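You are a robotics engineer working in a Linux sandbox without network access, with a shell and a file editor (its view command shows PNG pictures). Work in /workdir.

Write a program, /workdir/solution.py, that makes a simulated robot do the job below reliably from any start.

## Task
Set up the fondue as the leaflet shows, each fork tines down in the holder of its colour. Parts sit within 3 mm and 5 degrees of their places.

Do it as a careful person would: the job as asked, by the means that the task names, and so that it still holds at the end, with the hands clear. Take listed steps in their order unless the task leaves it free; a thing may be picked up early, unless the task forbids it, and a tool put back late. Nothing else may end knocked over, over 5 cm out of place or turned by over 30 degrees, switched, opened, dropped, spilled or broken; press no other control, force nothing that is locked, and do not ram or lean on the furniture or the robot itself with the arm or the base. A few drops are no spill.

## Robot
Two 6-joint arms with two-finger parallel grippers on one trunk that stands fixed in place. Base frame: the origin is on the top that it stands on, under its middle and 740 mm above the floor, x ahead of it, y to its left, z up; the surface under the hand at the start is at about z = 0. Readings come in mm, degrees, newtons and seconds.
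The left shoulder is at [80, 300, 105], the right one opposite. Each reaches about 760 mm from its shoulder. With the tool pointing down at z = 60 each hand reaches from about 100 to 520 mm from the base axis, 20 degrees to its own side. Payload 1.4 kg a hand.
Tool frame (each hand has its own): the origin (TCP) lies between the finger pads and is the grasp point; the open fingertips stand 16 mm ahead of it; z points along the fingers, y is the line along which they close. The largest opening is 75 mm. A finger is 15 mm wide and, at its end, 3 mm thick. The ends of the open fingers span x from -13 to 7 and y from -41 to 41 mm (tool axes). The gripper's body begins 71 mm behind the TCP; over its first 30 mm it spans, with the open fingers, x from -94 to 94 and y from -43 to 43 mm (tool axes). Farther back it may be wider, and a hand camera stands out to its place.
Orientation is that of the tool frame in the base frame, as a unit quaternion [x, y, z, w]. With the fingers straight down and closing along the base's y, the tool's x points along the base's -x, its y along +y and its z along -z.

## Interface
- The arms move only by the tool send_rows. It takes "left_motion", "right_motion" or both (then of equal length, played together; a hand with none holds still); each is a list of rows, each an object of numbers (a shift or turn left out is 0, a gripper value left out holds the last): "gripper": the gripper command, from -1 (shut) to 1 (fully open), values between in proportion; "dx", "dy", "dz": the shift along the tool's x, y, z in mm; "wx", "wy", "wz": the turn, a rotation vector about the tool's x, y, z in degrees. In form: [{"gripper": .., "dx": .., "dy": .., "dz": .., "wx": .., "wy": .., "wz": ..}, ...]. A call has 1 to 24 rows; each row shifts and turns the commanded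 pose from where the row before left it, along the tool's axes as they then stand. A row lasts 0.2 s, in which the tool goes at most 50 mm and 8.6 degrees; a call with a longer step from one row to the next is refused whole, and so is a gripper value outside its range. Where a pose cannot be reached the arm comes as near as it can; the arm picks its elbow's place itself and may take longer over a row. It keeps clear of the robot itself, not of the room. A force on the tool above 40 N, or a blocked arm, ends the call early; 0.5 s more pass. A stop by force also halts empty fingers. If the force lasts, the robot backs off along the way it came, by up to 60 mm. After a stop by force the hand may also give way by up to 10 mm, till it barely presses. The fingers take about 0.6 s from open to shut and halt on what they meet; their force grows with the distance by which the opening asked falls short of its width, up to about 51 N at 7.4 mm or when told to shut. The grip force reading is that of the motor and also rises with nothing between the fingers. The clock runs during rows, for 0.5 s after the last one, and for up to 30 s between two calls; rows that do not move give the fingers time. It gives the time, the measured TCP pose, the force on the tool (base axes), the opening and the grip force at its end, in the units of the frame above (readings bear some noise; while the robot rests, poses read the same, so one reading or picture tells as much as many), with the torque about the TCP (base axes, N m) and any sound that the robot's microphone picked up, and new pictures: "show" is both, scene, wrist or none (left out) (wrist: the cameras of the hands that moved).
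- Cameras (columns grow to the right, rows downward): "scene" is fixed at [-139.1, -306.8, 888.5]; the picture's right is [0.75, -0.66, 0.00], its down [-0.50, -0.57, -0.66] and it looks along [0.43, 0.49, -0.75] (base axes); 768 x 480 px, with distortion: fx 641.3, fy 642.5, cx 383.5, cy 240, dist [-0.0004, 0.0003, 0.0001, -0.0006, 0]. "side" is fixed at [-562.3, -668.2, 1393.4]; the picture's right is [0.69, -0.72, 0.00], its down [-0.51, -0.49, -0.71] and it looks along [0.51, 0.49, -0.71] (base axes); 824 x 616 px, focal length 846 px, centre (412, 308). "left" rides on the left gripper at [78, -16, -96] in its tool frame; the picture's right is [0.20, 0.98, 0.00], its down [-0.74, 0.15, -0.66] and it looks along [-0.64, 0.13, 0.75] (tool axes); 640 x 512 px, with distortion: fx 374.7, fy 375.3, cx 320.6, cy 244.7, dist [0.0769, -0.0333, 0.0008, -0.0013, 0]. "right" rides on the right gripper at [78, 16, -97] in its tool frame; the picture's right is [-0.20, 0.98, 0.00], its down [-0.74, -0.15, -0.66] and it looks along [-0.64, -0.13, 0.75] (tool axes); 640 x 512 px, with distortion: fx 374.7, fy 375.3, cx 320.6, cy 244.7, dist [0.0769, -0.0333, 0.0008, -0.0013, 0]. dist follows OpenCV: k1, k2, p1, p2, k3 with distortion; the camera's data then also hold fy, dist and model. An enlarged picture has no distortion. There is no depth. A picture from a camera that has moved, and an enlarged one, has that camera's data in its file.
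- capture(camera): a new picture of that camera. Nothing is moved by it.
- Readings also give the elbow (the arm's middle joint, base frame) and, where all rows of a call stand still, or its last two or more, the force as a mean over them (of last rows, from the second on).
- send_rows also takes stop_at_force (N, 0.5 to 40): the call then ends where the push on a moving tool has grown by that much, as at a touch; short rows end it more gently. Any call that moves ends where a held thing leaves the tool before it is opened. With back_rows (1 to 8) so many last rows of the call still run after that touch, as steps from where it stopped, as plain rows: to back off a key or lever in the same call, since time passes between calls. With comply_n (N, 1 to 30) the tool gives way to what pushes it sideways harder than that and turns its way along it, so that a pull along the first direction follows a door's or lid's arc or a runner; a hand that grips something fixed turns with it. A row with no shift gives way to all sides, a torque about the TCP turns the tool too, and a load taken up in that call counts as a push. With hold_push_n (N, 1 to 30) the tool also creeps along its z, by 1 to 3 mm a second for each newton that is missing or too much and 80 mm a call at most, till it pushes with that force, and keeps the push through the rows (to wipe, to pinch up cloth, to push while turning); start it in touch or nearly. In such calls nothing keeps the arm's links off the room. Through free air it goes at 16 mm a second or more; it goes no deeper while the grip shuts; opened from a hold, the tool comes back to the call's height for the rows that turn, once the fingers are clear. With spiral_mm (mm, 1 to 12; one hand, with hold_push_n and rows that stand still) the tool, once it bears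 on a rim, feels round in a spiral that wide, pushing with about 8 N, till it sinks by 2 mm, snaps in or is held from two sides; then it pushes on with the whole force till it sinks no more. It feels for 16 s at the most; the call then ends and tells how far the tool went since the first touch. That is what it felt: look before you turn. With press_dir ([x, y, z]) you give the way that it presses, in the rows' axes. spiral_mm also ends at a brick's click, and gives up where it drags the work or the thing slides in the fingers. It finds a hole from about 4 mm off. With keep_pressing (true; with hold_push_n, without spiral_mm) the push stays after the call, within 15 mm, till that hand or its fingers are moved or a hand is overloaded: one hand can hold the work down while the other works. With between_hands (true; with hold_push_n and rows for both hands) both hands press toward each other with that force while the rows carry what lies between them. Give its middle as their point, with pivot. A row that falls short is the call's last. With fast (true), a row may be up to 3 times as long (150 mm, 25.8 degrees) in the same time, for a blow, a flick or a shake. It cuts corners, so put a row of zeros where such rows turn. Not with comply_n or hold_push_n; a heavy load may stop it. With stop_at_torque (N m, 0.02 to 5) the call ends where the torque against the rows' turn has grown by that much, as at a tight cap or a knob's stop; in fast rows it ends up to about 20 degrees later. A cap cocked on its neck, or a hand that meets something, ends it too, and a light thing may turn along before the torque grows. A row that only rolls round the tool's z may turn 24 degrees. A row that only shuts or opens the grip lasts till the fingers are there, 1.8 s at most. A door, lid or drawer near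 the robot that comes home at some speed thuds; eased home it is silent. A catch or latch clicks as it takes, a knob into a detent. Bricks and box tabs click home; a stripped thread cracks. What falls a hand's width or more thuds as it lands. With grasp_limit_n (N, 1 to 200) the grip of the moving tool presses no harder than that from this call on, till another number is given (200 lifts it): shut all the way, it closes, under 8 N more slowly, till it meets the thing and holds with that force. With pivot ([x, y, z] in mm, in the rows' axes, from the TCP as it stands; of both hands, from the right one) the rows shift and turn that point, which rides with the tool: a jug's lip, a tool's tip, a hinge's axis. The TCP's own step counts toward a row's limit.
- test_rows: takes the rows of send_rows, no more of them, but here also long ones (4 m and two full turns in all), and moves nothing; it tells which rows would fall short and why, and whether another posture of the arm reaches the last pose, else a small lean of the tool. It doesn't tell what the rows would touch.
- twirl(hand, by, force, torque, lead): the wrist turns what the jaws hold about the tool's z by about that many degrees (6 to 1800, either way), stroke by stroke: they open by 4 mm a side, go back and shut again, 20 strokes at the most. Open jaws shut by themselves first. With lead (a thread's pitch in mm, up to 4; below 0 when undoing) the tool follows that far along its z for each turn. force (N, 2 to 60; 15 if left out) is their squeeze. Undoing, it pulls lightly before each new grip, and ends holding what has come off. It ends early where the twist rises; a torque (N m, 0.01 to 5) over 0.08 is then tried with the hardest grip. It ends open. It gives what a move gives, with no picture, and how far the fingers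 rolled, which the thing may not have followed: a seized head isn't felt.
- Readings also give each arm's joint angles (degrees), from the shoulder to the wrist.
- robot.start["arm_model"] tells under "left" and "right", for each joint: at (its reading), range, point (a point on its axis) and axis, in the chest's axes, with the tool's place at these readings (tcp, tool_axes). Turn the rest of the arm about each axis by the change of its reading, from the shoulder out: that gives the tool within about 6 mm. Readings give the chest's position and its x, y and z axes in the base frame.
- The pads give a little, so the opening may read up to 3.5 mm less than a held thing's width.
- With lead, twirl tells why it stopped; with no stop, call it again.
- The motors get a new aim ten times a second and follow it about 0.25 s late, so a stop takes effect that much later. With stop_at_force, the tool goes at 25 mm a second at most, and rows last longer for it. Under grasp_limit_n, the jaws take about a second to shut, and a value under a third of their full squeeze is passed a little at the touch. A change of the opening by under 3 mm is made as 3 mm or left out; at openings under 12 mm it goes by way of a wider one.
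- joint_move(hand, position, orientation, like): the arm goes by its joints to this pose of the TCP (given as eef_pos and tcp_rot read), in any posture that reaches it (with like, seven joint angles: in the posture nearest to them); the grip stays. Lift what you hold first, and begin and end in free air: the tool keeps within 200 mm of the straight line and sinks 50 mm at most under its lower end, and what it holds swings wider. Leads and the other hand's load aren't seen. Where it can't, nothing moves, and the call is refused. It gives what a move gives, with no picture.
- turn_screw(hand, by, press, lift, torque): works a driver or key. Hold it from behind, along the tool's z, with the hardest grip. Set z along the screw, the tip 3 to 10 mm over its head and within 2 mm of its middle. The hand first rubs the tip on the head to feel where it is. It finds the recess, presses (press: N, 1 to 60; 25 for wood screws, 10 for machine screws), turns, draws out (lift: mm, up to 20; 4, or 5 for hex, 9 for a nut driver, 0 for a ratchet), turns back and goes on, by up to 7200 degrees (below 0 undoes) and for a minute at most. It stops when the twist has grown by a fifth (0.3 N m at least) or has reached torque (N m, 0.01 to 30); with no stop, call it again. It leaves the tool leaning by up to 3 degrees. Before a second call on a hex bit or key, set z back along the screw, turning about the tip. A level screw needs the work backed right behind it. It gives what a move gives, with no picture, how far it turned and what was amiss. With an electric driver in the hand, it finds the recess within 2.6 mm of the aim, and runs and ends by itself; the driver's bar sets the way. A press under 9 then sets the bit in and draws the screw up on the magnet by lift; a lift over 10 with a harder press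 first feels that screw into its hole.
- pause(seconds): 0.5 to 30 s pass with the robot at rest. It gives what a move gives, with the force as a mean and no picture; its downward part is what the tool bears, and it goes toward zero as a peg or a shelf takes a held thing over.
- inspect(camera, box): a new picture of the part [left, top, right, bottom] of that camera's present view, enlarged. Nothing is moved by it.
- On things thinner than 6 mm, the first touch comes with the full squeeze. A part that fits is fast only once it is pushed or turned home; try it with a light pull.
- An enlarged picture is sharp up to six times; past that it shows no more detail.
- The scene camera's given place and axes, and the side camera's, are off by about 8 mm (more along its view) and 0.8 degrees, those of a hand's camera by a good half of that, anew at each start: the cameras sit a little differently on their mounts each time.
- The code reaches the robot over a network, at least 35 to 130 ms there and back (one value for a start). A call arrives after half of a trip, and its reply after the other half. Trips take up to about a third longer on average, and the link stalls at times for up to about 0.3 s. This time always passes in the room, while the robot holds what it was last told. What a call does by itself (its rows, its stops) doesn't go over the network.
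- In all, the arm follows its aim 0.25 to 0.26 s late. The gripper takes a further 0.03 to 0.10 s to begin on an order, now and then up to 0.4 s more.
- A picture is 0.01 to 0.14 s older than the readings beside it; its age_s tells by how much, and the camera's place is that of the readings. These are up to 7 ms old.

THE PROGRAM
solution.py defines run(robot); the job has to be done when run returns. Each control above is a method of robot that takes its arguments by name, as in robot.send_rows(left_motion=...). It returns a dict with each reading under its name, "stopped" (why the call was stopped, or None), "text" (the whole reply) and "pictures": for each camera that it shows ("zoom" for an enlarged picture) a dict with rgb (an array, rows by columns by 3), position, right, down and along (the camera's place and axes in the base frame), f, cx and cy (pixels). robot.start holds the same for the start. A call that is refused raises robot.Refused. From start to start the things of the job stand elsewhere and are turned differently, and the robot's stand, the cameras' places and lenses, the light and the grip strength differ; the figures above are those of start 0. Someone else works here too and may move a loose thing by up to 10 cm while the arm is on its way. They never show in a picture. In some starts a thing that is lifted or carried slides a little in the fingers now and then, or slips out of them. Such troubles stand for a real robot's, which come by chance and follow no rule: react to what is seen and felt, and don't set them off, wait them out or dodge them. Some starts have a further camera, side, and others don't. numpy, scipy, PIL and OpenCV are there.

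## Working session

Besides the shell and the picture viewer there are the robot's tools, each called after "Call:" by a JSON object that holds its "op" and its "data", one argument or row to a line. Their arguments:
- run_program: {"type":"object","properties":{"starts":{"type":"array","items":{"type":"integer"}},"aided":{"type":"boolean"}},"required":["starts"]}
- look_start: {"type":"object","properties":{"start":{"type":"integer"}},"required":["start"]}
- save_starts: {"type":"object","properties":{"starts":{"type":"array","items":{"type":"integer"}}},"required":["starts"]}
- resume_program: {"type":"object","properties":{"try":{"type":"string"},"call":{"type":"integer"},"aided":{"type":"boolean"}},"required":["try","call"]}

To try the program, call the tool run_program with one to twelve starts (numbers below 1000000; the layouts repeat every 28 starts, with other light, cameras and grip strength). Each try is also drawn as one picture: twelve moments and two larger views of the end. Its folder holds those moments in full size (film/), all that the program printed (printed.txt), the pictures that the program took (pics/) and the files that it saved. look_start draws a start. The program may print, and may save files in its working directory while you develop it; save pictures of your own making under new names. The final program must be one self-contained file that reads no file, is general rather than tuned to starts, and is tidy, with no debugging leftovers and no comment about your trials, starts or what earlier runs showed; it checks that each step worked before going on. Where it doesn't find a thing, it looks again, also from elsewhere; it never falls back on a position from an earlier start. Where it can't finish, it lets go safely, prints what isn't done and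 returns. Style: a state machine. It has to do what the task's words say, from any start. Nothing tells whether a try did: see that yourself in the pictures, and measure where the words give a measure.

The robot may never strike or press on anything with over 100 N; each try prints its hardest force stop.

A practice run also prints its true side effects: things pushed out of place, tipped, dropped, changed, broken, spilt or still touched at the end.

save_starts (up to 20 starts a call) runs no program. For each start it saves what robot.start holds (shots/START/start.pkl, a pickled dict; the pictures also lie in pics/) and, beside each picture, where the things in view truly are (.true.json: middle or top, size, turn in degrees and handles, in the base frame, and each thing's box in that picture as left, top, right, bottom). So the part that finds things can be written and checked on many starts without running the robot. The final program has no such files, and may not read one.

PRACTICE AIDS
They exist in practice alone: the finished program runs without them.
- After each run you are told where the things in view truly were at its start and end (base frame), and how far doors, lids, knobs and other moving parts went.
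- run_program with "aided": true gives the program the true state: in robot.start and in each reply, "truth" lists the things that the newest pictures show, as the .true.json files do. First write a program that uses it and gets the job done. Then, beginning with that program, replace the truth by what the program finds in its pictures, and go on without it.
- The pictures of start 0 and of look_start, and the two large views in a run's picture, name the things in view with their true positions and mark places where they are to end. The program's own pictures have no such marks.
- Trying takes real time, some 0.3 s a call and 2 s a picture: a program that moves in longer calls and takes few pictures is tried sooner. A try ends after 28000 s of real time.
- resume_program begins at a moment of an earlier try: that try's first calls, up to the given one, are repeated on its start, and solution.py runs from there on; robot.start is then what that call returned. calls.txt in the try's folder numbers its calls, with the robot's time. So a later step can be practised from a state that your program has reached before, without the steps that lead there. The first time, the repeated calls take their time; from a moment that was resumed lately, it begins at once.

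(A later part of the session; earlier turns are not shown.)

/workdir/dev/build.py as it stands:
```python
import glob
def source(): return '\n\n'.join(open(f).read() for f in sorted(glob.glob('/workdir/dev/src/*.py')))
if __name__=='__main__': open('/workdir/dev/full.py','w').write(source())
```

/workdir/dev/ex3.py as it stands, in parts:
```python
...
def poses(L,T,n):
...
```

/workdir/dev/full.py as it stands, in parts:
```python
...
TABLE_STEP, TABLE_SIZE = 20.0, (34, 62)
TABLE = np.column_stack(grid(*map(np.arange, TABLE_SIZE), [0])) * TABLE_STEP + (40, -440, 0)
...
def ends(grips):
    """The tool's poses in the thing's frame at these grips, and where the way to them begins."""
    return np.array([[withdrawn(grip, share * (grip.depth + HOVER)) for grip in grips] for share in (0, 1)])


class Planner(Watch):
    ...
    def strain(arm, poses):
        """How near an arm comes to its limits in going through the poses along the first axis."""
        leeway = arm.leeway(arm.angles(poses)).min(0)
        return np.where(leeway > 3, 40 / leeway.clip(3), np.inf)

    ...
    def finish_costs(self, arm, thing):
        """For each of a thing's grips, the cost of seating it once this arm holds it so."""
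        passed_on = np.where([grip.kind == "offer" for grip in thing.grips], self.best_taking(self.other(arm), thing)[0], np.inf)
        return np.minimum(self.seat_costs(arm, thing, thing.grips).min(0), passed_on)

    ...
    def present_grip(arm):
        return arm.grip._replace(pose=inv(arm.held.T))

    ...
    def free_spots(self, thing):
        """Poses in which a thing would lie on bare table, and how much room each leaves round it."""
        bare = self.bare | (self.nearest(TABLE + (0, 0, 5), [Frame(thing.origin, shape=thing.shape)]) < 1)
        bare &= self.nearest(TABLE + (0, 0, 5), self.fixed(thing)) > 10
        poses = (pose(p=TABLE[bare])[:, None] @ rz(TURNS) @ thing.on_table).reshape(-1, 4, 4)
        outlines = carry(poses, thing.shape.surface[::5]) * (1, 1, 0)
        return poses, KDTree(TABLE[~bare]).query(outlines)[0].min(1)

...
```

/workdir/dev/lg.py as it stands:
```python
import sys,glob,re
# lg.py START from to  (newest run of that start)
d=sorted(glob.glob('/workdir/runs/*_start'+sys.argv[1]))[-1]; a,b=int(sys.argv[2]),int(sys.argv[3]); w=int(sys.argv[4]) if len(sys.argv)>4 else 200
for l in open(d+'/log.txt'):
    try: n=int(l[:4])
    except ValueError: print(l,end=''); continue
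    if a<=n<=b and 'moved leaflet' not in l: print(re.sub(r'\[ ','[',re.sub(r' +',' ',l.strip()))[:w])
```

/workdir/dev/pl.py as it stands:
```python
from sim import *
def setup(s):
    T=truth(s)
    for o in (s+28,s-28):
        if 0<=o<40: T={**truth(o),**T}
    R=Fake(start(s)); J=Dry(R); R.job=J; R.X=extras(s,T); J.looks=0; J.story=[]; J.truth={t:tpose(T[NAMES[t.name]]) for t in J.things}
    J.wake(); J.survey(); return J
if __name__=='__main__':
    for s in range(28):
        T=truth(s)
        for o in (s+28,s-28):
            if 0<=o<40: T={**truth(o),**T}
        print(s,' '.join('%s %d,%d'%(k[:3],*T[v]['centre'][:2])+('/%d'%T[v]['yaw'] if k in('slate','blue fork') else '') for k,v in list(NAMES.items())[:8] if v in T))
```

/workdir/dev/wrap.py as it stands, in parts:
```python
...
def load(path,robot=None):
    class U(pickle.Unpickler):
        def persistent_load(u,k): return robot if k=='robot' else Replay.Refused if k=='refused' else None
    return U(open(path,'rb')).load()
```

```bash
cd /workdir/dev/src; cat k_job.py; cat ../wrap.py
```

```text
# ---------------------------------------------------------------- taking hold of things and putting them down

class Hands(Planner):
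    TOUCH = 18                                          # N; more than the joints' friction shows
    SURE = 0.45                                         # mm; the doubt that is borne about a thing against its seat
    CLOSING = np.array([1.5, 1.5, 1.5, 2, 2, 2])        # how far a thing moves as fingers shut or open on it
    SLIDING = np.array([1.2, 0.1, 1.2, 0.3, 2, 0.7])    # how far it may creep in them, in the tool's axes

    def doubt_grip(self, arm, sigmas):
        reach = lever(arm.held.T[:3, 3] - (0, 0, 10))
        self.belief.loosen(arm.held.slots, reach @ np.diag(sigmas ** 2.0) @ reach.T)

    @staticmethod
    def gripping(arm):
        return max(arm.grip.width - 7, 0.8) < arm.gap < arm.grip.width + 4

    def lose(self, arm):
        """Notes that what an arm held has fallen."""
        thing, arm.held = arm.held, None
        self.belief.hand_over(thing, None)
        arm.bear(None)
        thing.T = at(*carry(thing.world, thing.shape.middle)[:2], 0) @ thing.at_rest
        thing.missing = thing.fallen = True

    def check_held(self, arm, witness=None):
        """Looks how a thing sits in the hand."""
        thing = arm.held
        for sigmas in (self.SLIDING, 4 * self.CLOSING):
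            if not self.gripping(arm):
                break
            self.doubt_grip(arm, sigmas)
            if sum(thing in self.look(each) for each in (arm, witness) if each):
                return
        raise Setback(f"the {thing.name} is not in the hand as it should be")

    def grasp(self, arm, thing, grip):
        """Brings the open fingers round a thing and shuts them; gives False if it turns out to lie elsewhere."""
        def aim(distance):
            return thing.world @ withdrawn(grip, distance)

        arm.rest(3, grip.opening)
        planned = aim(0)
        self.go(arm, arm.angles(aim(grip.depth + HOVER)))
        for distance, within in ((grip.depth + 5, 1.5), (3, 1.2), (0, 0.9)):
            if thing not in self.look(arm) and distance:
                thing.missing = thing.parent is None
                raise Setback(f"the {thing.name} is not where it was")
            if apart(planned, aim(0), 30) > 15:
                return False
            arm.settle(aim(distance), np.array([0, 0, 12]), within, stop_at_force=self.TOUCH)
        arm.rest(4, 0)
        arm.grip = grip
        if not self.gripping(arm):
            arm.rest(3, grip.opening)
            self.belief.loosen(thing.slots, 3 * self.CLOSING)
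            raise Setback(f"the fingers missed the {thing.name}")
        arm.held = thing
        self.belief.hand_over(thing, arm.tool)
        self.doubt_grip(arm, self.CLOSING)
        return True

    def withdraw(self, arm, thing, grip, gap):
        """Opens the fingers to a gap and draws them off a thing."""
        arm.rest(4, gap)
        arm.held = None
        arm.rebase()
        arm.draw_off(thing.world[:3, :3] @ grip.out * (grip.depth + HOVER))

    def vagueness(self, thing):
        """By how many mm a thing may stand elsewhere across its support than is believed."""
        return np.sqrt(np.linalg.eigvalsh(self.belief.doubt(thing, thing.support)[:2, :2]).max())

    def witness(self, arm):
        """Brings the other hand's camera to where it sees the held thing over its seat from the side, if it can."""
        other, thing = self.other(arm), arm.held
        foot = thing.world[:3, 3]
        across = unit(np.cross(arm.camera.world[:3, 3] - foot, UP))
        spots = np.vstack([carry(each.world, each.shape.surface[::3]) for each in (thing, self.slate)]) + UP
        weights = np.exp(-norm(spots - foot) / 60)
        q, _ = self.vantage(other, spots, weights, 300, lambda eyes: 0.3 + np.abs(unit(eyes - foot) @ across), 80)
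        if q is None:
            return None
        if other.gap > 15:
            other.rest(3, 10)
        self.go(other, q)
        self.look(other)
        return other

    def put(self, arm, goal, depth, parent):
        """Lowers what an arm holds into the pose that goal() gives, and leaves it there."""
        thing = arm.held

        def aim(height):
            return up(height) @ goal() @ inv(thing.T)

        def miss(height):
            return change(thing.world, up(height) @ goal())

        self.go(arm, arm.angles(aim(depth + HOVER)))
        planned = goal()
        self.check_held(arm)
        witness = self.witness(arm) if parent and self.vagueness(thing) > self.SURE else None
        if parent and parent.missing or apart(planned, goal(), 30) > 15:
            raise Setback("the slate is not where it was")
        for _ in range(4):
            arm.settle(aim(depth + 5), thing.T[:3, 3], 0.8 if parent else 2)
            self.check_held(arm, witness)
            if norm(miss(depth + 5)[:2]) < (1 if parent else 3) and norm(miss(depth + 5)[3:]) < (1.2 if parent else 2):
                break
        for height in np.linspace(min(depth, 4 + depth / 1.2), 0, 2 + int(depth / 30)) if depth else (0,):
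            arm.settle(aim(height), thing.T[:3, 3], 0.9, 3, pace=4, stop_at_force=self.TOUCH)
        self.check_held(arm, witness)
        if miss(0)[2] < -3 - 0.05 * depth:
            raise Setback(f"the {thing.name} does not go down")
        grip, resting = self.present_grip(arm), up(min(miss(0)[2], 0) - 1) @ arm.tool.world
        self.belief.hand_over(thing, parent)
        self.belief.loosen(thing.slots, self.CLOSING)
        arm.bear(None)
        arm.slide(resting, pace=4)
        self.withdraw(arm, thing, grip, min(grip.width + 12, FULL_GAP))

    def misfit(self, thing):
        """How far a thing is from sitting in its place, as a share of what is allowed."""
        lean = angle_between(thing.world[:3, 2], self.slate.world[:3, 2])
        errors = [change(seat, thing.world) for seat in (self.seat(thing), self.slate.world @ at(*thing.place))]
        spin = abs(wrap(errors[0][5], thing.period)) if thing.period > ROUND else 0
        return max(*(norm(error[:3]) / 3 for error in errors), lean / 5, spin / 5)

    def verify(self, arm, thing, allowed):
        """Looks at a thing in its place, from elsewhere too till that is sure, and checks how it sits."""
        seen = thing.placed = False
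        for attempt in range(4):
            if attempt:
                spots, last = carry(thing.world, thing.shape.surface[::4]) + 2 * UP, arm.camera.world[:3, 3]
                q, _ = self.vantage(arm, spots, np.ones(len(spots)), 260, lambda eyes: 1 - np.exp(-(norm(eyes - last) / 120) ** 2), 60)
                if q is None:
                    break
                self.belief.loosen(thing.slots, (attempt - 1) * self.CLOSING * (not seen))
                self.go(arm, q)
            seen |= thing in self.look(arm)
            if seen and self.vagueness(thing) < self.SURE:
                break
        if not seen:
            self.belief.hand_over(thing, None)
            thing.missing = thing.fallen = True
            raise Setback(f"the {thing.name} is not to be seen in its place")
        if self.misfit(thing) > allowed:
            raise Setback(f"the {thing.name} does not sit right")
        thing.placed = True


# ---------------------------------------------------------------- the job, as a state machine

class Job(Hands):
    """Each state is a method that gives the next one."""

    MOST_SETBACKS = 8           # with any one thing

    def __init__(self, robot):
        super().__init__(robot)
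        self.troubles = Setback, Stopped, robot.Refused
        self.setbacks = collections.Counter()
        self.thing = self.arm = self.spin = None
        self.awake = False

    def run(self):
        state = self.wake
        while state:
            try:
                state = state()
            except self.troubles as trouble:
                print(f"Setback in {state.__name__}: {trouble}")
                self.setbacks[self.thing] += 1
                state = None if state == self.give_up else self.recover if self.setbacks[self.thing] < self.MOST_SETBACKS else self.give_up

    def wake(self):
        for arm in self.arms:
            arm.swing([arm.aimed() - (0, 30, 0, 0, 0, 0)], 0.8)
        for arm in self.arms:
            self.park(arm)
            for turn_aside in (-25, 25, 0):
                if self.sight_fingers(arm):
                    break
                self.go(arm, arm.aimed() + (0, 0, 0, 0, turn_aside, 0))
        self.awake = True
        return self.survey

    def survey(self):
        self.look_for(self.things)
        return self.choose

    def choose(self):
        due = next((thing for thing in (*self.stack, *self.forks) if not thing.placed), None)
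        if due is None:
            return self.review
        in_the_way = [thing for thing in self.stack[self.stack.index(due):] if thing.parent is self.slate] if due in self.stack else []
        self.arm = arm = next((arm for arm in self.arms if arm.held), None)
        self.thing = thing = arm.held if arm else [due, *in_the_way][-1]
        if not self.look_for([self.slate, thing]):
            raise Setback(f"the {thing.name if thing.missing else 'slate'} can't be found")
        if thing.offset is None:
            self.slate.missing = True
            raise Setback("the holders' colours are not clear")
        if arm is None:
            return self.pick
        self.spin = self.best_seating(arm) if thing is due else None
        if self.spin is not None:
            return self.place
        if arm.grip.kind == "offer" and self.best_taking(self.other(arm), thing)[0] < np.inf:
            return self.hand_over
        return self.set_down

    def pick(self):
        thing = self.thing
        arm, grip = self.best_pick(thing, 3 * self.setbacks[thing])
        self.park(self.other(arm))
        thing.origin, thing.placed, seated = thing.world, False, thing.parent is self.slate
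        if self.grasp(arm, thing, grip):
            arm.bear(thing)
            arm.draw_off(UP * (HOVER + 15 + thing.depth * seated))
            self.check_held(arm)
        return self.choose

    def hand_over(self):
        giver, taker, fork = self.arm, self.other(self.arm), self.thing
        q, grip = self.best_meeting(giver, self.best_taking(taker, fork)[1])
        self.park(taker)
        self.go(giver, q)
        self.check_held(giver)
        if self.grasp(taker, fork, grip):
            giver.bear(None)
            taker.bear(fork)
            self.withdraw(giver, fork, giver.grip, giver.grip.opening)
            self.check_held(taker, giver)
            self.park(giver)
        return self.choose

    def set_down(self):
        arm, thing = self.arm, self.thing
        spot = self.best_spot(arm)
        self.park(self.other(arm))
        self.put(arm, lambda: spot, 0, None)
        if thing in self.look(arm) and thing in self.stack:
            self.belief.level(thing, None, 0)
        return self.choose

    def place(self):
        arm, thing = self.arm, self.thing
        self.park(self.other(arm))
        self.put(arm, lambda: self.target(thing) @ self.spin, thing.depth, self.slate)
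        self.verify(arm, thing, (1 if thing in self.forks else 0.7) + 0.1 * min(self.setbacks[thing], 3))
        return self.choose

    def review(self):
        outer = [*self.stack[:1:-1], *self.forks]
        for thing in outer:
            self.belief.loosen(thing.slots, self.CLOSING)
        self.park(self.arms[1])
        for self.thing in outer:
            if self.vagueness(self.thing) > 2 * self.SURE or self.misfit(self.thing) > 1:
                self.verify(self.arms[0], self.thing, 1 + 0.1 * min(self.setbacks[self.thing], 3))
        return self.finish

    def recover(self):
        if not self.awake:
            return self.wake
        for arm in self.arms:
            arm.rest(2)
            if arm.held and arm.gap < max(arm.grip.width - 10, 0.8):
                self.lose(arm)
            if arm.held:
                self.belief.hand_over(arm.held, arm.tool)
                arm.bear(arm.held)
            if self.room_to_move(arm, arm.aimed()[None])[0][0] < 10:
                rise = arm.held.depth + HOVER if arm.held else 40
                arm.swing([self.raised(arm, arm.aimed(), arm.tool.T[2, 3] + rise * share) for share in (0.3, 0.6, 1)], 0.3)
        return self.choose

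    def finish(self):
        for arm in self.arms:
            self.park(arm)
        print("The fondue is set up.")

    def give_up(self):
        print("Not done:", ", ".join(thing.name for thing in (*self.stack, *self.forks) if not thing.placed))
        for arm in self.arms:
            if arm.held:
                spot = self.best_spot(arm, False)
                self.put(arm, lambda: spot, 0, None)
            self.park(arm)


def run(robot):
    Job(robot).run()
"""Runs the job with a log (log.txt), overlays (ov/) and a record of all replies (rec.pkl)."""
import sys,os,pickle,traceback,time,types
import numpy as np, cv2
import build
M=types.ModuleType('fullsnap'); sys.modules['fullsnap']=M; SRC=open(os.environ['SRC']).read() if os.environ.get('SRC') else build.source(); open('full_used.py','w').write(SRC) if os.getcwd().startswith('/workdir/runs') else None
exec(compile(SRC,'/workdir/dev/full.py','exec'),M.__dict__); globals().update({k:v for k,v in M.__dict__.items() if not k.startswith('__')})
np.set_printoptions(precision=1,suppress=True,linewidth=200)
NAMES={'slate':'fondue slate','burner':'fondue burner','flame ring':'flame ring','stand':'pot stand','pot':'fondue pot','splash guard':'splash guard','lid':'fondue lid',**{c+' fork':c+' fondue fork' for c in COLOURS}}
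class Log:
    f=None; n=0; t=0
    @classmethod
    def w(c,*a): c.f.write('%4d %5.0f '%(c.n,c.t)+' '.join(map(str,a))+'\n'); c.f.flush()
def pack(r):
    r=dict(r)
    r['pictures']={k:{**p,'rgb':cv2.imencode('.png',p['rgb'],[cv2.IMWRITE_PNG_COMPRESSION,1])[1]} for k,p in r.get('pictures',{}).items()}; return r
def unpack(r):
    r=dict(r); r['pictures']={k:{**p,'rgb':cv2.imdecode(p['rgb'],1)} for k,p in r['pictures'].items()}; return r
class Rec:
    def __init__(s,robot,record=True):
        s.r=robot; s.start=robot.start; s.Refused=robot.Refused; s.last=robot.start; s.truth={t['name']:t for t in robot.start.get('truth') or []}; s.fresh=set(); s.out=open('rec.pkl','wb') if record else None
        if record: pickle.dump(pack(robot.start),s.out)
    def send_rows(s,**o):
        Log.n+=1
        try: r=s.r.send_rows(**o)
        except s.Refused as e:
            Log.w('REFUSED',e); s.out and pickle.dump(dict(refused=str(e)),s.out); raise
        s.last=r; Log.t=r['time_s']
        if s.out: pickle.dump({**pack(r),'call':o},s.out); s.out.flush()
        for t in r.get('truth') or []:
            old=s.truth.get(t['name']); held=[a for a in s.job.arms if a.held and NAMES[a.held.name]==t['name']]
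            if not held and old and (norm(np.subtract(t['centre'],old['centre']))>1.9 or abs(t['tilt']-old['tilt'])>1.5): Log.w('   moved',t['name'],old['centre'],'->',t['centre'],'tilt',t['tilt'],'yaw',t['yaw'])
        s.truth.update({t['name']:t for t in r.get('truth') or []}); s.fresh={t['name'] for t in r.get('truth') or []}
        if r['stopped']: n='left' if 'left_motion' in o else 'right'; Log.w('STOPPED',n,r['stopped'],r[n+'_force'])
        if r.get('sound'): Log.w('SOUND',r['sound'])
        return r
def draw(view,things,seen,g=.8):
    im=np.ascontiguousarray((255*(view.rgb/255.)**g).astype('uint8'))
    for t in things:
        for p in Trace(view,t,things,6).pixels: cv2.circle(im,(int(p[0]*16),int(p[1]*16)),10,(0,255,255) if t in seen else (255,0,255),-1,cv2.LINE_AA,4)
    return im
fits=[]
_init=M.Fit.__init__
def init(s,view,thing,*a,**k): _init(s,view,thing,*a,**k); fits.append(s)
M.Fit.__init__=init
_settle=M.Arm.settle
def settle(s,goal,point,within,*a,**k):
    n=Log.n; e=_settle(s,goal,point,within,*a,**k); Log.w('   settle',s.name[0],Log.n-n,'err',e,'trim',s.trim,'F',np.array(s.robot.last[s.name+'_force'])); return e
M.Arm.settle=settle
class Dev(M.Job):
    pictures=True
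    def snap(s,name):
        if name in('choose','wake','recover'): return
        os.makedirs('snap',exist_ok=True)
        class P(pickle.Pickler):
            def persistent_id(p,o): return 'robot' if o is s.robot else 'refused' if o is s.robot.Refused else 'none' if isinstance(o,M.View) else None
        with open('snap/%04d_%s.pkl'%(Log.n,name),'wb') as f: P(f).dump(s.__dict__ if False else s)
    def __init__(s,robot): s.robot=robot; robot.job=s; super().__init__(robot)
    def view(s,arm,bl): s.lastview=super().view(arm,bl); return s.lastview
    def look(s,arm):
        fits.clear(); before={t:t.missing for t in s.things}; seen=super().look(arm); v=s.lastview; items=[]
        for t in s.things:
            f=[f for f in fits if f.thing is t and f.count>=8]
            if f and (t in(s.thing,s.slate) or t not in seen and f[-1].count>=20 or before[t]):
                items.append('%s%s %d/%.2f'%('' if t in seen else '!',t.name[:5],f[-1].count,f[-1].share)+(' %s'%f[-1].step if t is s.thing and not before[t] else '')+(' MISSING' if t.missing else ' found' if before[t] else ''))
        t=s.thing; T=s.robot.truth
        if t and NAMES[t.name] in s.robot.fresh: items.append('err %s tilt %.1f/%s'%(carry(t.world,(0,0,78.5 if t in s.forks else t.shape.high[2]/2))-T[NAMES[t.name]]['centre'],angle_between(t.world[:3,2],UP),T[NAMES[t.name]]['tilt']))
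        if 'fondue slate' in s.robot.fresh and s.slate in seen: items.append('serr %s'%(carry(s.slate.world,(0,0,34))-T['fondue slate']['centre']))
        Log.w('  look',arm.name[0],'gap %.1f'%arm.gap,'; '.join(items))
        if s.pictures:
            os.makedirs('ov',exist_ok=True); cv2.imwrite('ov/%04d.jpg'%Log.n,draw(v,s.standing(),seen)[...,::-1],[cv2.IMWRITE_JPEG_QUALITY,88])
        return seen
    def grasp(s,arm,thing,grip):
        T=thing.world@grip.pose; Log.w(' grasp',arm.name,thing.name,grip.kind,'tilt %.0f'%angle_between(T[:3,2],-UP),'at',T[:3,3],'q',arm.angles(T)); r=super().grasp(arm,thing,grip); Log.w(' grasped',r,'gap',arm.gap); return r
    def put(s,arm,goal,depth,parent):
        Log.w(' put',arm.name,arm.held.name,'at',goal()[:3,3],'q',arm.angles(goal()@inv(arm.held.T))); Log.goal=goal; return super().put(arm,goal,depth,parent)
    def withdraw(s,arm,thing,*a):
        if s.arm is arm and s.state!='hand_over': Log.w(' release: off goal',change(Log.goal(),thing.world),s.true_error(thing) if thing.parent else '')
        return super().withdraw(arm,thing,*a)
    def misfit(s,thing): r=super().misfit(thing); Log.w(' MISFIT',thing.name,'%.2f'%r,change(s.seat(thing),thing.world),'abs',(inv(s.slate.world)@thing.world)[:3,3]-thing.place,s.true_error(thing)); return r
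    def vagueness(s,thing): r=super().vagueness(thing); Log.w('  vague %.2f'%r); return r
    def true_error(s,thing):
        T=s.robot.truth; a,b=T.get(NAMES[thing.name]),T.get('fondue slate')
        if not(a and b and thing.offset): return ''
        return 'TRUE %s tilt %s'%(carry(inv(at(*b['centre'][:2],0)@rz(b['yaw'])),a['centre'])-thing.place-(0,0,78.5 if thing in s.forks else thing.shape.high[2]/2),a['tilt'])
for name in 'wake survey choose pick hand_over set_down place recover finish give_up review'.split():
    def make(name):
        def state(s):
            s.state=name; s.snap(name)
            if name!='choose': Log.w(name.upper(),s.thing.name if s.thing else '')
            try: return getattr(M.Job,name)(s)
            except s.troubles as e: Log.w('SETBACK',name,type(e).__name__,e); raise
        state.__name__=name; return state
    if hasattr(M.Job,name): setattr(Dev,name,make(name))
def run(robot):
    Log.f=open('log.txt','w'); Log.n=0
    R=Rec(robot)
    try: Dev(R).run()
    except Exception: Log.w(traceback.format_exc()); print('CRASH')
class Replay:
    class Refused(Exception): pass
    class End(BaseException): pass
    def __init__(s,d,until=10**9): s.f=open(d+'/rec.pkl','rb'); s.start=unpack(pickle.load(s.f)); s.n=0; s.until=until
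    def send_rows(s,**o):
        s.n+=1
        if s.n>s.until: raise s.End
        try: r=pickle.load(s.f)
        except EOFError: raise s.End
        if 'refused' in r: raise s.Refused(r['refused'])
        assert r['call'].keys()==o.keys(),('diverged',s.n,r['call'].keys(),o.keys())
        return unpack(r)

def load(path,robot=None):
    class U(pickle.Unpickler):
        def persistent_load(u,k): return robot if k=='robot' else Replay.Refused if k=='refused' else None
    return U(open(path,'rb')).load()
```

```bash
cd /workdir/dev; ls; ls ../runs; for s in 44 46 51 53 54 57 59 60 61 63 66 67; do echo == $s $(ls ../runs/012_start$s/snap | wc -l); grep -E "SETBACK|STOPPED|REFUSED" ../runs/012_start$s/log.txt | cut -c1-110 | awk '{ $2=""; print }' | head -24; done
```

```text
__pycache__
build.py
col.pkl
d1.py
d2.py
d3.py
d4.py
d5.py
dims.py
ex1.py
ex2.py
ex3.py
ex4.py
ex5.py
full.py
g1.py
j1.py
k1.pkl
k1.py
k2.py
k3.py
k4.py
kin.py
lg.py
mont.py
mot.py
old
ov.py
pl.py
q1.py
q2.py
q3.py
q4.py
r1.py
r2.py
r3.py
raw.py
rep.py
rp.py
s1.pkl
s1.py
s2.py
s3.py
sim.py
src
t1.py
t2.py
t3.py
t4.py
t5.py
t6.py
truth.py
w1.py
wrap.py
003_start2
004_start0
005_start0
006_start0
007_start0
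007_start2
007_start8
008_start1
008_start10
008_start14
008_start16
008_start20
008_start3
008_start5
008_start7
009_start0
010_start2
010_start3
010_start4
011_start44
011_start46
011_start51
011_start53
011_start54
011_start57
011_start59
011_start60
011_start61
011_start63
011_start66
011_start67
012_start44
012_start46
012_start51
012_start53
012_start54
012_start57
012_start59
012_start60
012_start61
012_start63
012_start66
012_start67
== 44 39
278  SETBACK place Setback the splash guard does not sit right
318  SETBACK place Setback the splash guard does not sit right
353  SETBACK place Setback the splash guard does not sit right
430  SETBACK place Setback the lid does not sit right
663  SETBACK set_down Setback no free spot for the white fork
665  SETBACK set_down Setback no free spot for the white fork
667  SETBACK set_down Setback no free spot for the white fork
669  SETBACK set_down Setback no free spot for the white fork
671  SETBACK set_down Setback no free spot for the white fork
673  SETBACK set_down Setback no free spot for the white fork
675  SETBACK set_down Setback no free spot for the white fork
677  SETBACK set_down Setback no free spot for the white fork
677  SETBACK give_up Setback no free spot for the white fork
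== 46 41
208  SETBACK place Setback the pot does not sit right
308  SETBACK place Setback the splash guard does not sit right
348  SETBACK place Setback the splash guard does not sit right
422  SETBACK place Setback the lid does not sit right
539  SETBACK place Setback the blue fork does not go down
669  SETBACK place Setback the yellow fork is not in the hand as it should be
858  SETBACK place Setback the white fork does not sit right
919  SETBACK place Setback the white fork is not in the hand as it should be
== 51 49
249  SETBACK place Setback the splash guard does not sit right
280  SETBACK place Setback the splash guard does not sit right
322  SETBACK place Setback the splash guard does not sit right
353  SETBACK place Setback the splash guard does not sit right
433  SETBACK place Setback the lid does not sit right
477  SETBACK place Setback the lid does not sit right
525  SETBACK place Setback the lid does not sit right
679  SETBACK place Setback the yellow fork does not go down
696  SETBACK place Setback the yellow fork is not in the hand as it should be
737  SETBACK place Setback the yellow fork is not to be seen in its place
967  SETBACK review Setback the pot does not sit right
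1011  SETBACK set_down Setback no free spot for the splash guard
1013  SETBACK set_down Setback no free spot for the splash guard
1015  SETBACK set_down Setback no free spot for the splash guard
1017  SETBACK set_down Setback no free spot for the splash guard
1017  SETBACK give_up Setback no free spot for the splash guard
== 53 37
214  SETBACK place Setback the pot does not sit right
325  SETBACK place Setback the splash guard does not sit right
464  SETBACK place Setback the blue fork does not go down
680  SETBACK set_down Setback no free spot for the white fork
682  SETBACK set_down Setback no free spot for the white fork
684  SETBACK set_down Setback no free spot for the white fork
686  SETBACK set_down Setback no free spot for the white fork
688  SETBACK set_down Setback no free spot for the white fork
690  SETBACK set_down Setback no free spot for the white fork
692  SETBACK set_down Setback no free spot for the white fork
694  SETBACK set_down Setback no free spot for the white fork
694  SETBACK give_up Setback no free spot for the white fork
== 54 10
53  SETBACK pick Setback no hand can get at the burner
55  SETBACK pick Setback no hand can get at the burner
57  SETBACK pick Setback no hand can get at the burner
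59  SETBACK pick Setback no hand can get at the burner
61  SETBACK pick Setback no hand can get at the burner
63  SETBACK pick Setback no hand can get at the burner
65  SETBACK pick Setback no hand can get at the burner
67  SETBACK pick Setback no hand can get at the burner
== 57 30
181  SETBACK place Setback the pot does not sit right
266  SETBACK place Setback the splash guard does not sit right
301  SETBACK place Setback the splash guard does not sit right
403  SETBACK pick Setback the blue fork is not in the hand as it should be
477  SETBACK pick Setback the yellow fork is not in the hand as it should be
522  SETBACK place Setback the yellow fork does not go down
525  SETBACK set_down Setback no free spot for the yellow fork
527  SETBACK set_down Setback no free spot for the yellow fork
529  SETBACK set_down Setback no free spot for the yellow fork
531  SETBACK set_down Setback no free spot for the yellow fork
533  SETBACK set_down Setback no free spot for the yellow fork
535  SETBACK set_down Setback no free spot for the yellow fork
535  SETBACK give_up Setback no free spot for the yellow fork
== 59 41
186  SETBACK place Setback the pot does not sit right
309  SETBACK place Setback the splash guard does not sit right
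353  SETBACK place Setback the splash guard does not sit right
391  SETBACK place Setback the splash guard does not sit right
433  SETBACK place Setback the splash guard does not sit right
513  SETBACK place Setback the lid does not sit right
555  SETBACK place Setback the lid does not sit right
691  SETBACK place Setback the yellow fork does not go down
734  SETBACK place Setback the yellow fork is not to be seen in its place
763  SETBACK pick Setback no hand can get at the yellow fork
765  SETBACK pick Setback no hand can get at the yellow fork
767  SETBACK pick Setback no hand can get at the yellow fork
769  SETBACK pick Setback no hand can get at the yellow fork
771  SETBACK pick Setback no hand can get at the yellow fork
773  SETBACK pick Setback no hand can get at the yellow fork
== 60 37
280  SETBACK place Setback the splash guard does not sit right
314  SETBACK place Setback the splash guard does not sit right
355  SETBACK place Setback the splash guard does not sit right
434  SETBACK place Setback the lid does not sit right
480  SETBACK place Setback the lid does not sit right
595  SETBACK pick Setback the yellow fork is not where it was
603  SETBACK pick Setback the yellow fork is not where it was
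663  SETBACK place Setback the yellow fork is not in the hand as it should be
666  SETBACK set_down Setback no free spot for the yellow fork
668  SETBACK set_down Setback no free spot for the yellow fork
670  SETBACK set_down Setback no free spot for the yellow fork
672  SETBACK set_down Setback no free spot for the yellow fork
674  SETBACK set_down Setback no free spot for the yellow fork
674  SETBACK give_up Setback no free spot for the yellow fork
== 61 30
165  SETBACK place Setback the pot does not sit right
250  SETBACK place Setback the splash guard does not sit right
376  STOPPED right stopped in row 6 (right hand): the arm was blocked (forearm on something outside); th
376  SETBACK place Stopped stopped in row 6 (right hand): the arm was blocked (forearm on something outs
== 63 31
219  SETBACK place Setback the pot does not sit right
339  SETBACK place Setback the splash guard does not sit right
375  SETBACK place Setback the splash guard does not sit right
== 66 30
255  SETBACK place Setback the pot does not sit right
410  SETBACK place Setback the blue fork does not go down
539  SETBACK place Setback the yellow fork does not sit right
== 67 19
208  SETBACK set_down Setback no free spot for the splash guard
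210  SETBACK set_down Setback no free spot for the splash guard
212  SETBACK set_down Setback no free spot for the splash guard
214  SETBACK set_down Setback no free spot for the splash guard
216  SETBACK set_down Setback no free spot for the splash guard
218  SETBACK set_down Setback no free spot for the splash guard
220  SETBACK set_down Setback no free spot for the splash guard
222  SETBACK set_down Setback no free spot for the splash guard
222  SETBACK give_up Setback no free spot for the splash guard
```

```bash
cd /workdir/dev; cat q1.py; ls ../runs/012_start67/snap ../runs/012_start44/snap; python lg.py 67 1 208 170 | grep -v settle | head -90
```

```text
from pl import *
def fast(s):
    J=setup(s)
    for t in J.stack:
        t.T=J.seat(t); J.belief.hand_over(t,J.slate); t.placed=True
    return J
def show(J):
    o=J.openness
    for i in range(o.shape[0]-1,-1,-1): print('%4d '%TABLE[i*62,0]+''.join('#' if v<-25 else '+' if v<0 else '.' if v<25 else ' ' for v in o[i,::-1]))
if __name__=='__main__':
  for s in map(int,sys.argv[1:]):
    J=fast(s); show(J)
    for f in J.forks:
        for arm in J.arms:
            p=J.pick_costs(arm,f,f.world,f.grips); c=J.seat_costs(arm,f,f.grips); tk=J.best_taking(J.other(arm),f)
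            tot=p+c.min(0); k=tot.argmin(); T=J.seat(f)@rz(c[:,k].argmin()*15)@f.grips[k].pose
            off=np.where([g.kind=='offer' for g in f.grips],p,np.inf).min()
            print(s,f.name,arm.name,'direct %.1f+%.1f'%(p[k],c.min(0)[k]),'handover %.1f+%.1f'%(off,tk[0]),end=' ')
            if tot[k]<np.inf:
                q=arm.angles(T); r,fc=J.clearance(arm,q[None],20,J.fixed(f)); print('z',T[:3,2],'x',T[:3,0],'q',q.round(),'clutter',fc.min().round(),(fc<0).sum())
            else: print()
        f.T=J.seat(f); J.belief.hand_over(f,J.slate)
../runs/012_start44/snap:
0016_survey.pkl
0023_pick.pkl
0042_place.pkl
0062_pick.pkl
0078_place.pkl
0112_pick.pkl
0126_place.pkl
0149_pick.pkl
0170_place.pkl
0207_pick.pkl
0228_set_down.pkl
0245_pick.pkl
0261_place.pkl
0280_pick.pkl
0295_place.pkl
0320_pick.pkl
0335_place.pkl
0355_pick.pkl
0373_place.pkl
0388_pick.pkl
0405_place.pkl
0432_pick.pkl
0449_place.pkl
0477_pick.pkl
0495_place.pkl
0546_pick.pkl
0558_place.pkl
0594_pick.pkl
0608_place.pkl
0646_pick.pkl
0663_set_down.pkl
0665_set_down.pkl
0667_set_down.pkl
0669_set_down.pkl
0671_set_down.pkl
0673_set_down.pkl
0675_set_down.pkl
0677_give_up.pkl
0677_set_down.pkl

../runs/012_start67/snap:
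0016_survey.pkl
0028_pick.pkl
0046_place.pkl
0061_pick.pkl
0081_place.pkl
0111_pick.pkl
0129_place.pkl
0144_pick.pkl
0158_place.pkl
0191_pick.pkl
0208_set_down.pkl
0210_set_down.pkl
0212_set_down.pkl
0214_set_down.pkl
0216_set_down.pkl
0218_set_down.pkl
0220_set_down.pkl
0222_give_up.pkl
0222_set_down.pkl
16 22 SURVEY
19 29 look l gap 9.9 stand 152/0.97 found
21 37 look l gap 9.9 pot 119/0.86 found; blue 50/0.90 found; yello 50/0.90 found; green 50/0.80 found; white 50/0.92 found
23 45 look l gap 9.9 burne 112/0.91 found; flame 123/1.00 found; !stand 32/0.28
28 63 look r gap 9.9 slate 180/0.92 found; splas 187/0.93 found; lid 76/1.00 found; serr [-6.1 1.5 -0. ]
28 63 PICK burner
30 74 grasp left burner top tilt 20 at [325.7 387. 26.5] q [19.2 -1.6 129.8 33.4 6.5 18.1]
33 80 look l gap 74.6 slate 132/0.92; burne 259/0.86 [-0.8 1. 1. -0.1 0.1 0.7]; err [2.6 -1. 0.1] tilt 0.1/0; serr [1.4 -2.2 -0. ]
36 83 look l gap 74.6 slate 107/0.90; burne 273/0.89 [0.3 0.1 0.7 0. -0.1 -0.5]; err [2.9 -1.1 0.2] tilt 0.1/0; serr [1.7 -2.2 -0. ]
41 88 look l gap 74.6 slate 78/0.95; burne 287/0.90 [0.3 -0.7 0.7 0. -0.1 2.7]; err [3.3 -1.2 0.2] tilt 0.1/0; serr [1.9 -2.3 0. ]
44 92 grasped True gap 54.9
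46 95 look l gap 54.9 slate 113/0.90; burne 268/0.88 [-0.9 0.1 -0. 0. 0.2 -0.1]; err [3.7 -1.1 0.1] tilt 0.8/1; serr [2. -2.4 0. ]
46 95 PLACE burner
46 95 put left burner at [327.3 201.4 14. ] q [-18.5 -2.7 127.2 36.9 7.8 19. ]
48 100 look l gap 54.9 slate 461/0.87; burne 268/0.91 [-0.1 0.2 0. 0.1 0.1 0.1]; err [1.5 -2.1 0.2] tilt 0.5/1; serr [1.8 -3.2 0. ]
48 100 vague 0.36
53 105 look l gap 54.9 slate 515/0.90; burne 266/0.90 [-0.1 0. 0.2 -0.1 -0.1 0.5]; err [1.4 -2.2 0.6] tilt 0.4/0; serr [1.9 -3.2 0.1]
57 109 look l gap 54.9 slate 521/0.88; burne 248/0.85 [0.1 0. -0.1 0.1 -0. -0.3]; err [1.6 -2.9 0.2] tilt 0.2/0; serr [1.8 -3.2 0.1]
58 110 release: off goal [0.5 -0.4 0.2 0. -0.2 0.2] TRUE [0.8 -0.4 0. ] tilt 0
61 116 look l gap 67.6 slate 518/0.89; burne 263/0.91 [-0.5 0.3 0.5 0.2 0.4 -0.8]; err [1.2 -2.6 0.7] tilt 0.2/0; serr [1.9 -3.2 0.1]
61 116 vague 0.39
61 116 MISFIT burner 0.21 [-0. -0.1 0.6 0.2 0.2 -29.8] abs [-0. -0.1 0.6] TRUE [0.8 -0.4 0. ] tilt 0
61 116 PICK flame ring
61 116 grasp left flame ring top tilt 30 at [361.9 479.8 19.6] q [24.8 12.2 117.7 32.3 -23.8 -49.9]
65 127 look l gap 74.6 flame 209/0.93 [-2.3 1.1 0. 0.1 0.3 0.1]; err [5.4 -1.6 -0.6] tilt 0.3/0
69 131 look l gap 74.6 flame 217/0.95 [-0.4 0.4 0. 0. 0. 0.1]; err [5.3 -1.6 -0.6] tilt 0.3/0
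74 136 look l gap 74.6 flame 225/0.96 [-0.6 0.6 0.2 0.1 0. 0.1]; err [5.2 -1.6 -0.6] tilt 0.3/0
79 141 grasped True gap 54.9
81 144 look l gap 54.9 flame 204/0.96 [0.3 -0.9 -0. 0.2 -0. -0. ]; err [4.8 -1.7 0.5] tilt 0.2/0
81 144 PLACE flame ring
81 144 put left flame ring at [326.7 200.3 37.7] q [-13.7 -9.8 130.9 35.8 19. 36. ]
84 156 look l gap 54.9 slate 523/0.86; flame 205/0.96 [-0. 0.1 -0. 0.1 -0. 0. ]; err [1.7 -3.4 -0.3] tilt 0.3/0; serr [1.3 -3.1 0.1]
84 156 vague 0.65
86 161 look r gap 9.9 slate 270/0.88; flame 69/0.65 [-0.9 2.1 0. -0.5 0.2 -0.3]; !blue 46/0.54; err [0.9 -1.9 -0.1] tilt 0.5/0; serr [1.1 -2.3 0.2]
89 165 look l gap 54.9 slate 549/0.85; flame 205/0.94 [0.5 -0.5 -0.3 -0.1 -0.2 0. ]; err [1.8 -2.8 -0.4] tilt 0.3/0; serr [1.1 -2.2 0.2]
90 166 look r gap 9.9 slate 271/0.90; !flame 68/0.68 [-1. 2.2 0.1 -0.5 0.3 -0.2]; !blue 46/0.54; err [1.7 -3. -0.4] tilt 0.3/0; serr [1. -2.4 0.2]
95 170 look l gap 54.9 slate 551/0.86; flame 204/0.96 [0.2 -0.1 -0.1 0. -0. 0. ]; err [1.3 -3.1 -0.8] tilt 0.1/0; serr [1. -2.4 0.2]
96 172 look r gap 9.9 slate 272/0.89; !flame 68/0.60 [-1.3 2.2 0.2 -0.2 0.2 -0.1]; !blue 46/0.57; err [1.3 -3.2 -0.7] tilt 0.0/0; serr [0.9 -2.5 0.2]
103 178 look l gap 54.9 slate 580/0.86; flame 204/0.94 [0.1 0. -0. -0. 0.1 0. ]; err [1.3 -3. -0.4] tilt 0.3/1; serr [0.9 -2.6 0.2]
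104 180 look r gap 9.9 slate 269/0.89; flame 67/0.78 [-1.6 2. 0.3 -0.6 0.1 -0.2]; !blue 46/0.54; err [1.1 -2.8 -0.4] tilt 0.3/0; serr [0.9 -2.7 0.2]
105 181 release: off goal [0.7 -1.6 -0.4 -0.3 0.1 -0. ] TRUE [1. -1.4 0.2] tilt 0
108 186 look l gap 67.9 slate 589/0.88; flame 211/0.95 [0.5 -0.4 -0.6 0.2 0.4 -0.3]; err [1.6 -3.2 -1. ] tilt 0.5/0; serr [0.9 -2.7 0.3]
108 186 vague 0.69
111 196 look l gap 67.9 slate 325/0.86; flame 131/0.88 [-0.7 0.9 0.3 0.2 0.2 0.1]; err [0.7 -2.6 -0.5] tilt 0.7/0; serr [0.7 -2.8 0.3]
111 196 vague 0.38
111 196 MISFIT flame ring 0.56 [0.3 -0.9 -0.5 -0.4 0.6 -90.3] abs [0.9 -1.3 -0.6] TRUE [1. -1.4 0.2] tilt 0
111 196 PICK stand
112 200 grasp left stand top tilt 20 at [440.9 423.7 69.3] q [16.5 22.1 91.1 50.6 -11.4 -33.5]
115 206 look l gap 46.0 stand 264/0.95 [-0.7 0.9 -0.3 0.1 0.1 0.1]; err [3.3 -4. -0.9] tilt 0.2/0
119 210 look l gap 46.0 stand 268/0.96 [-0.3 -0.3 -0.1 0. 0. -0. ]; err [3.3 -4. -0.9] tilt 0.2/0
122 214 look l gap 46.0 stand 317/0.95 [-0.3 -0.6 -0.5 0.1 0.1 -0.1]; err [3.3 -4. -0.9] tilt 0.2/0
127 219 grasped True gap 23.7
129 222 look l gap 23.7 stand 296/0.94 [-1.2 1.1 0.5 0.4 -0.4 -0.1]; err [3. -4.8 0.3] tilt 1.7/1
129 222 PLACE stand
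129 222 put left stand at [325.9 200.7 14.3] q [-12.5 -8.7 122.6 48.2 -6.1 -18.4]
131 228 look l gap 23.7 slate 283/0.84; stand 295/0.92 [-0.2 0.1 0.1 -0. 0.1 -0.1]; err [0.3 -3. -0.6] tilt 0.6/0; serr [0.6 -2.9 0.3]
131 228 vague 0.34
134 232 look l gap 23.7 slate 248/0.78; stand 295/0.92 [0.1 0. -0.1 -0. -0.1 0. ]; err [0.6 -2.1 -0.7] tilt 0.3/0; serr [0.6 -2.9 0.3]
140 238 look l gap 23.7 slate 265/0.76; !burne 29/0.45; stand 278/0.89 [0.1 -0. -0.1 -0.1 -0. 0. ]; err [0.2 -2.9 -0.6] tilt 0.4/0; serr [0.6 -2.9 0.3]
141 239 release: off goal [0.4 0.2 -0. -0.4 -0.2 0.2] TRUE [0.7 0.6 0.9] tilt 0
144 245 look l gap 37.7 slate 201/0.83; stand 250/0.95 [-0. 0.1 -0.6 0.3 0.1 0.1]; err [0.1 -3. -1. ] tilt 0.1/0; serr [0.6 -2.9 0.3]
144 245 vague 0.42
144 245 MISFIT stand 0.19 [0.3 0.2 -0.4 -0.1 -0.1 0.3] abs [0.3 0.2 -0.4] TRUE [0.7 0.6 0.9] tilt 0
144 245 PICK pot
145 248 grasp right pot top tilt 50 at [518. -109.5 51.3] q [32.2 30.5 92.7 24.8 40.4 53.9]
148 255 look r gap 26.0 pot 188/0.96 [-0.8 0.5 -0.6 0.2 0.3 0. ]; err [-4.8 -4.9 -0.2] tilt 0.1/0
152 259 look r gap 26.0 pot 264/0.91 [-0.6 0.4 0. -0.1 0.3 -0. ]; err [-4.6 -4. -0.2] tilt 0.1/0
154 262 look r gap 26.0 pot 153/0.82 [-0.3 0.2 0.3 0.1 0. -0. ]; err [-4.4 -3.6 -0.2] tilt 0.1/0
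156 265 grasped True gap 5.2
158 268 look r gap 5.2 pot 255/0.87 [-1.9 3. 1.5 0.4 -2.2 2.2]; err [-8. -1.9 2. ] tilt 2.4/1
158 268 PLACE pot
158 268 put right pot at [326. 201.9 78. ] q [56.8 32.3 73.8 25.5 1.5 9.2]
162 287 look r gap 5.2 slate 117/0.92; pot 255/0.83 [0.2 -0.6 -0.7 -0.5 -0.5 0.1]; err [-3.4 -4.7 1.8] tilt 1.8/2; serr [0.7 -1.9 0.2]
162 287 vague 0.82
165 292 look l gap 9.4 slate 103/0.93; pot 217/0.81 [2.7 4.8 -1.5 -0. 0. -0. ]; err [-1. -3.4 0.5] tilt 1.8/2; serr [0.4 -2.7 0.2]
170 297 look r gap 4.9 slate 226/0.91; pot 255/0.85 [0.8 0.1 -3.8 0.1 -1.5 -0.3]; err [-2.9 -5.3 -0.7] tilt 1.5/2; serr [0.5 -2.5 0.2]
171 299 look l gap 9.4 slate 87/0.78; pot 215/0.89 [1.6 3. 0. 0.1 -0.1 -0.6]; err [-1.1 -2.9 -0.9] tilt 1.6/2; serr [0.5 -2.5 0.2]
176 303 look r gap 4.9 slate 219/0.92; pot 257/0.86 [-0.1 -0.6 -0.1 -0.1 -0.1 -0.1]; err [-1.2 -3.7 -0. ] tilt 0.1/0; serr [0.6 -2.4 0.2]
177 305 look l gap 9.4 slate 90/0.84; pot 219/0.89 [0.4 1.9 0.2 0.1 -0. -0.2]; err [-0.6 -2.1 -0.9] tilt 0.2/0; serr [0.6 -2.4 0.2]
183 310 look r gap 4.7 slate 246/0.88; pot 257/0.86 [-0.2 -0.5 0.4 -0.3 0.3 -0.6]; err [-0.8 -3.6 0.4] tilt 0.8/0; serr [0.5 -2.4 0.1]
184 312 look l gap 9.4 slate 88/0.84; pot 208/0.90 [0.1 1.3 0.4 0.2 -0.1 -0. ]; err [-0.7 -2.4 0.2] tilt 0.6/0; serr [0.5 -2.4 0.2]
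185 314 release: off goal [-0.6 0.1 0.1 -0.5 0.4 -0.8] TRUE [0.5 1.6 0. ] tilt 0
188 319 look r gap 16.9 slate 119/0.92; pot 191/0.96 [-1.3 1. -1.2 0.5 -0.3 0. ]; err [-0.4 -2.7 -0.1] tilt 0.1/0; serr [0.6 -2.5 0.1]
188 319 vague 0.94
191 326 look r gap 16.9 slate 186/0.91; pot 170/0.86 [0.2 -0.2 1.2 0.1 0.2 -0.1]; err [-0.4 -2.9 0.3] tilt 0.1/0; serr [0.6 -2.6 0.1]
191 326 vague 0.43
191 326 MISFIT pot 0.16 [-0.1 0.1 0.2 0.1 -0.1 179.2] abs [-0.3 0. 0.2] TRUE [0.7 0.6 0. ] tilt 0
191 326 PICK splash guard
192 330 grasp right splash guard top tilt 10 at [464.8 -191.7 34.3] q [14.6 36.2 78.1 57.1 2.1 14.4]
195 336 look r gap 74.9 splas 386/0.95 [-0.6 0. -1.2 0. 0.1 1.6]; err [-5.8 -4. 0.3] tilt 0.2/0
```

```bash
cd /workdir/dev; cat > b1.py <<'E'
import sys,wrap as W
from wrap import *
def show(J):
    b=J.bare_votes.reshape(TABLE_SIZE); u=J.under.reshape(TABLE_SIZE)
    for i in range(b.shape[0]-1,-1,-1): print('%4d '%TABLE[i*62,0]+''.join('.' if v>0 else 'o' if w else '#' if v<0 else ' ' for v,w in zip(b[i,::-1],u[i,::-1]))+'|')
if __name__=='__main__':
  for p in sys.argv[1:]:
    s,n=p.split(':'); import glob
    J=W.load(sorted(glob.glob('/workdir/runs/*_start%s/snap/%04d_*'%(s,int(n))))[-1]); print(p); show(J)
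    for arm in J.arms:
        if arm.held:
            t=arm.held; poses,room=J.free_spots(t); print(arm.name,t.name,len(poses),(room>22).sum(),np.isfinite(J.strain(arm,poses@ends([J.present_grip(arm)])))[room>22].sum(),[np.isfinite(J.finish_costs(a,t)).sum() for a in J.arms])
E
python b1.py 67:208 51:1011 44:663
```

```text
67:208
 700     #################   #########################             |
 680    ##############################################             |
 660   ###############.######################## ######             |
 640   ######################...##############   #####             |
 620  ########################..############. ooo ####             |
 600 #######################################  oooo ..##            |
 580 ###############.....################### oooooo....#           |
 560 ###############.........###############oo   oo......          |
 540 ##############..#o........#############oo oo.o.. #...         |
 520 ##############..ooo.........###########ooo ..o#oooo....       |
 500 ##############...o.............######...ooo.o#oooooo..##      |
 480 #############. ..................####....ooo#ooo##oo..###     |
 460 #############............oooooooo............ooo##ooo#####    |
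 440 #############...oo.o.....oooooooooo..........#oooooo######    |
 420 ############......o......oooooooooo...........oooooo######    |
 400 ############.............oooooooooo...........##oo.######     |
 380 ############.............oooooooooo....##oo....oooo#####      |
 360 ############.............ooooooooo#####oooo...ooooo.####      |
 340 ############.....#.......ooooooooo####oooooo..ooooo...#       |
 320 ###########...#.#........ooooooooo##oooooooo#.#oooo...        |
 300 ######### # ......#o....oooooooooo#oo#ooooooo...oo....        |
 280 ########     ......##...oooooooooo#.ooo#oooooo.......         |
 260 ########     .......#...oooooooooo#oo#oooooooo......          |
 240 #######      .......##...ooooooooo...oo#oooo# #####.          |
 220 ######        .......#.........oo#...oooo##...#.###           |
 200 #####         ..................##....oo#........#            |
 180 ####           ......................##.........              |
 160 ###            ....................####.......                |
 140 ##              ...................####.....                  |
 120 #               .......   .........###....##                  |
 100 #                ..###     #.#..........####                  |
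  80                  ..##      ###...........##                   |
  60                  ####       ##.......                         |
  40                   ###      ###.....                           |
right splash guard 12864 66 0 [np.int64(144), np.int64(24)]
51:1011
 700     ##########################################################|
 680     ##########################################################|
 660    ##############.############################################|
 640   ######################.###############oo.#########.#########|
 620  #######################################o.....################|
 600  ######################################..........#############|
 580 ###############......##################............###########|
 560 ###############.........##############o..............#########|
 540 ##############.............###########................########|
 520 ##############................########................########|
 500 ##############.........     o ...o####................########|
 480 #############.........oooooooooooo.###...............#########|
 460 #############.........oooooooooooo###ooooooo.........#########|
 440 ############..........oooooooooooo..oooooooo.........#########|
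 420 ############..........oooooooooooo..oooooooo........##########|
 400 ##############o.......oooooooooooo.ooooooooo........##########|
 380 ###########...o.......oooooooooooo.ooooooooo........##########|
 360 ###########...........oooooooooooo.ooooooooo#o...ooo##########|
 340 ###########...#.......oooooooooooo#ooooooooo....#ooo..########|
 320 ############o.........oooooooooooo#ooooooooo....o.........####|
 300 ######### .............###.............#..................####|
 280 ########  ................................................####|
 260 ########   .........................................######### |
 240 #######    .........................................######### |
 220 ######      .........................................######## |
 200 #####        ..........................................#####  |
 180 ####          .........................................#####  |
 160 ###            ........................................#####  |
 140 ##             ........................................####   |
 120 #               ......#  ##..........................   ###   |
 100                 ...###     ###...................###     #    |
  80                  ..##      ###.......##..........##           |
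  60                  ..##       ##......######.......##           |
  40                  ..##       ##......#######......##           |
left splash guard 18768 3804 1503 [np.int64(96), np.int64(0)]
44:663
 700            #####.#############################################|
 680           ##############################...oo#################|
 660          ##############################.......################|
 640         ###############################............###########|
 620        ##########.####################.......oo.....##########|
 600       ########.....#..################.........#....#######   |
 580      #########..........#########..###....o..oo.oooo#...      |
 560     ##########..............#########...........ooooo..       |
 540   ###########..................#######.........oooooo         |
 520   ###########...o.....oooooooooooo###......o...ooo.ooo        |
 500  ############.oo.....#oooooooooooo.....#oooo...oooooo         |
 480 #############........#oooooooooooo....#ooo#o#..oooooo         |
 460 ############. .......#oooooooooooo..##oooooo##oooooo#         |
 440 ##############oo.....#oooooooooooo.#ooooooooo#  .o###         |
 420 ############...oo.....oooooooooooo.ooooooooo....              |
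 400 ###########........#..oooooooooooooooooooooo....              |
 380 ###########.   #.#####ooooooooooooooooooooooo.....            |
 360  #######        .####.oooooooooooo.ooooooooo#...              |
 340   #####       ......##oo.ooo........ooooooo.....              |
 320     #       .........#oo##..........ooooo#........            |
 300            ...........ooo##...........o#..........            |
 280           ..........#..oo..........................           |
 260           .........................................           |
 240           ...........#...........................o..          |
 220           ........................... .......ooooo...         |
 200           ..........................#.#.......ooo.....        |
 180            .........................##..................      |
 160            ......................... #....##............#     |
 140            .........  ..............   ...##.............     |
 120            .......    .   .........         ........#         |
 100             ....     #     ........             .###          |
  80             .               ##. ...                           |
  60                     #       ##    .                           |
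  40                             ##                                |
right white fork 16224 3019 555 [np.int64(4), np.int64(10)]
```

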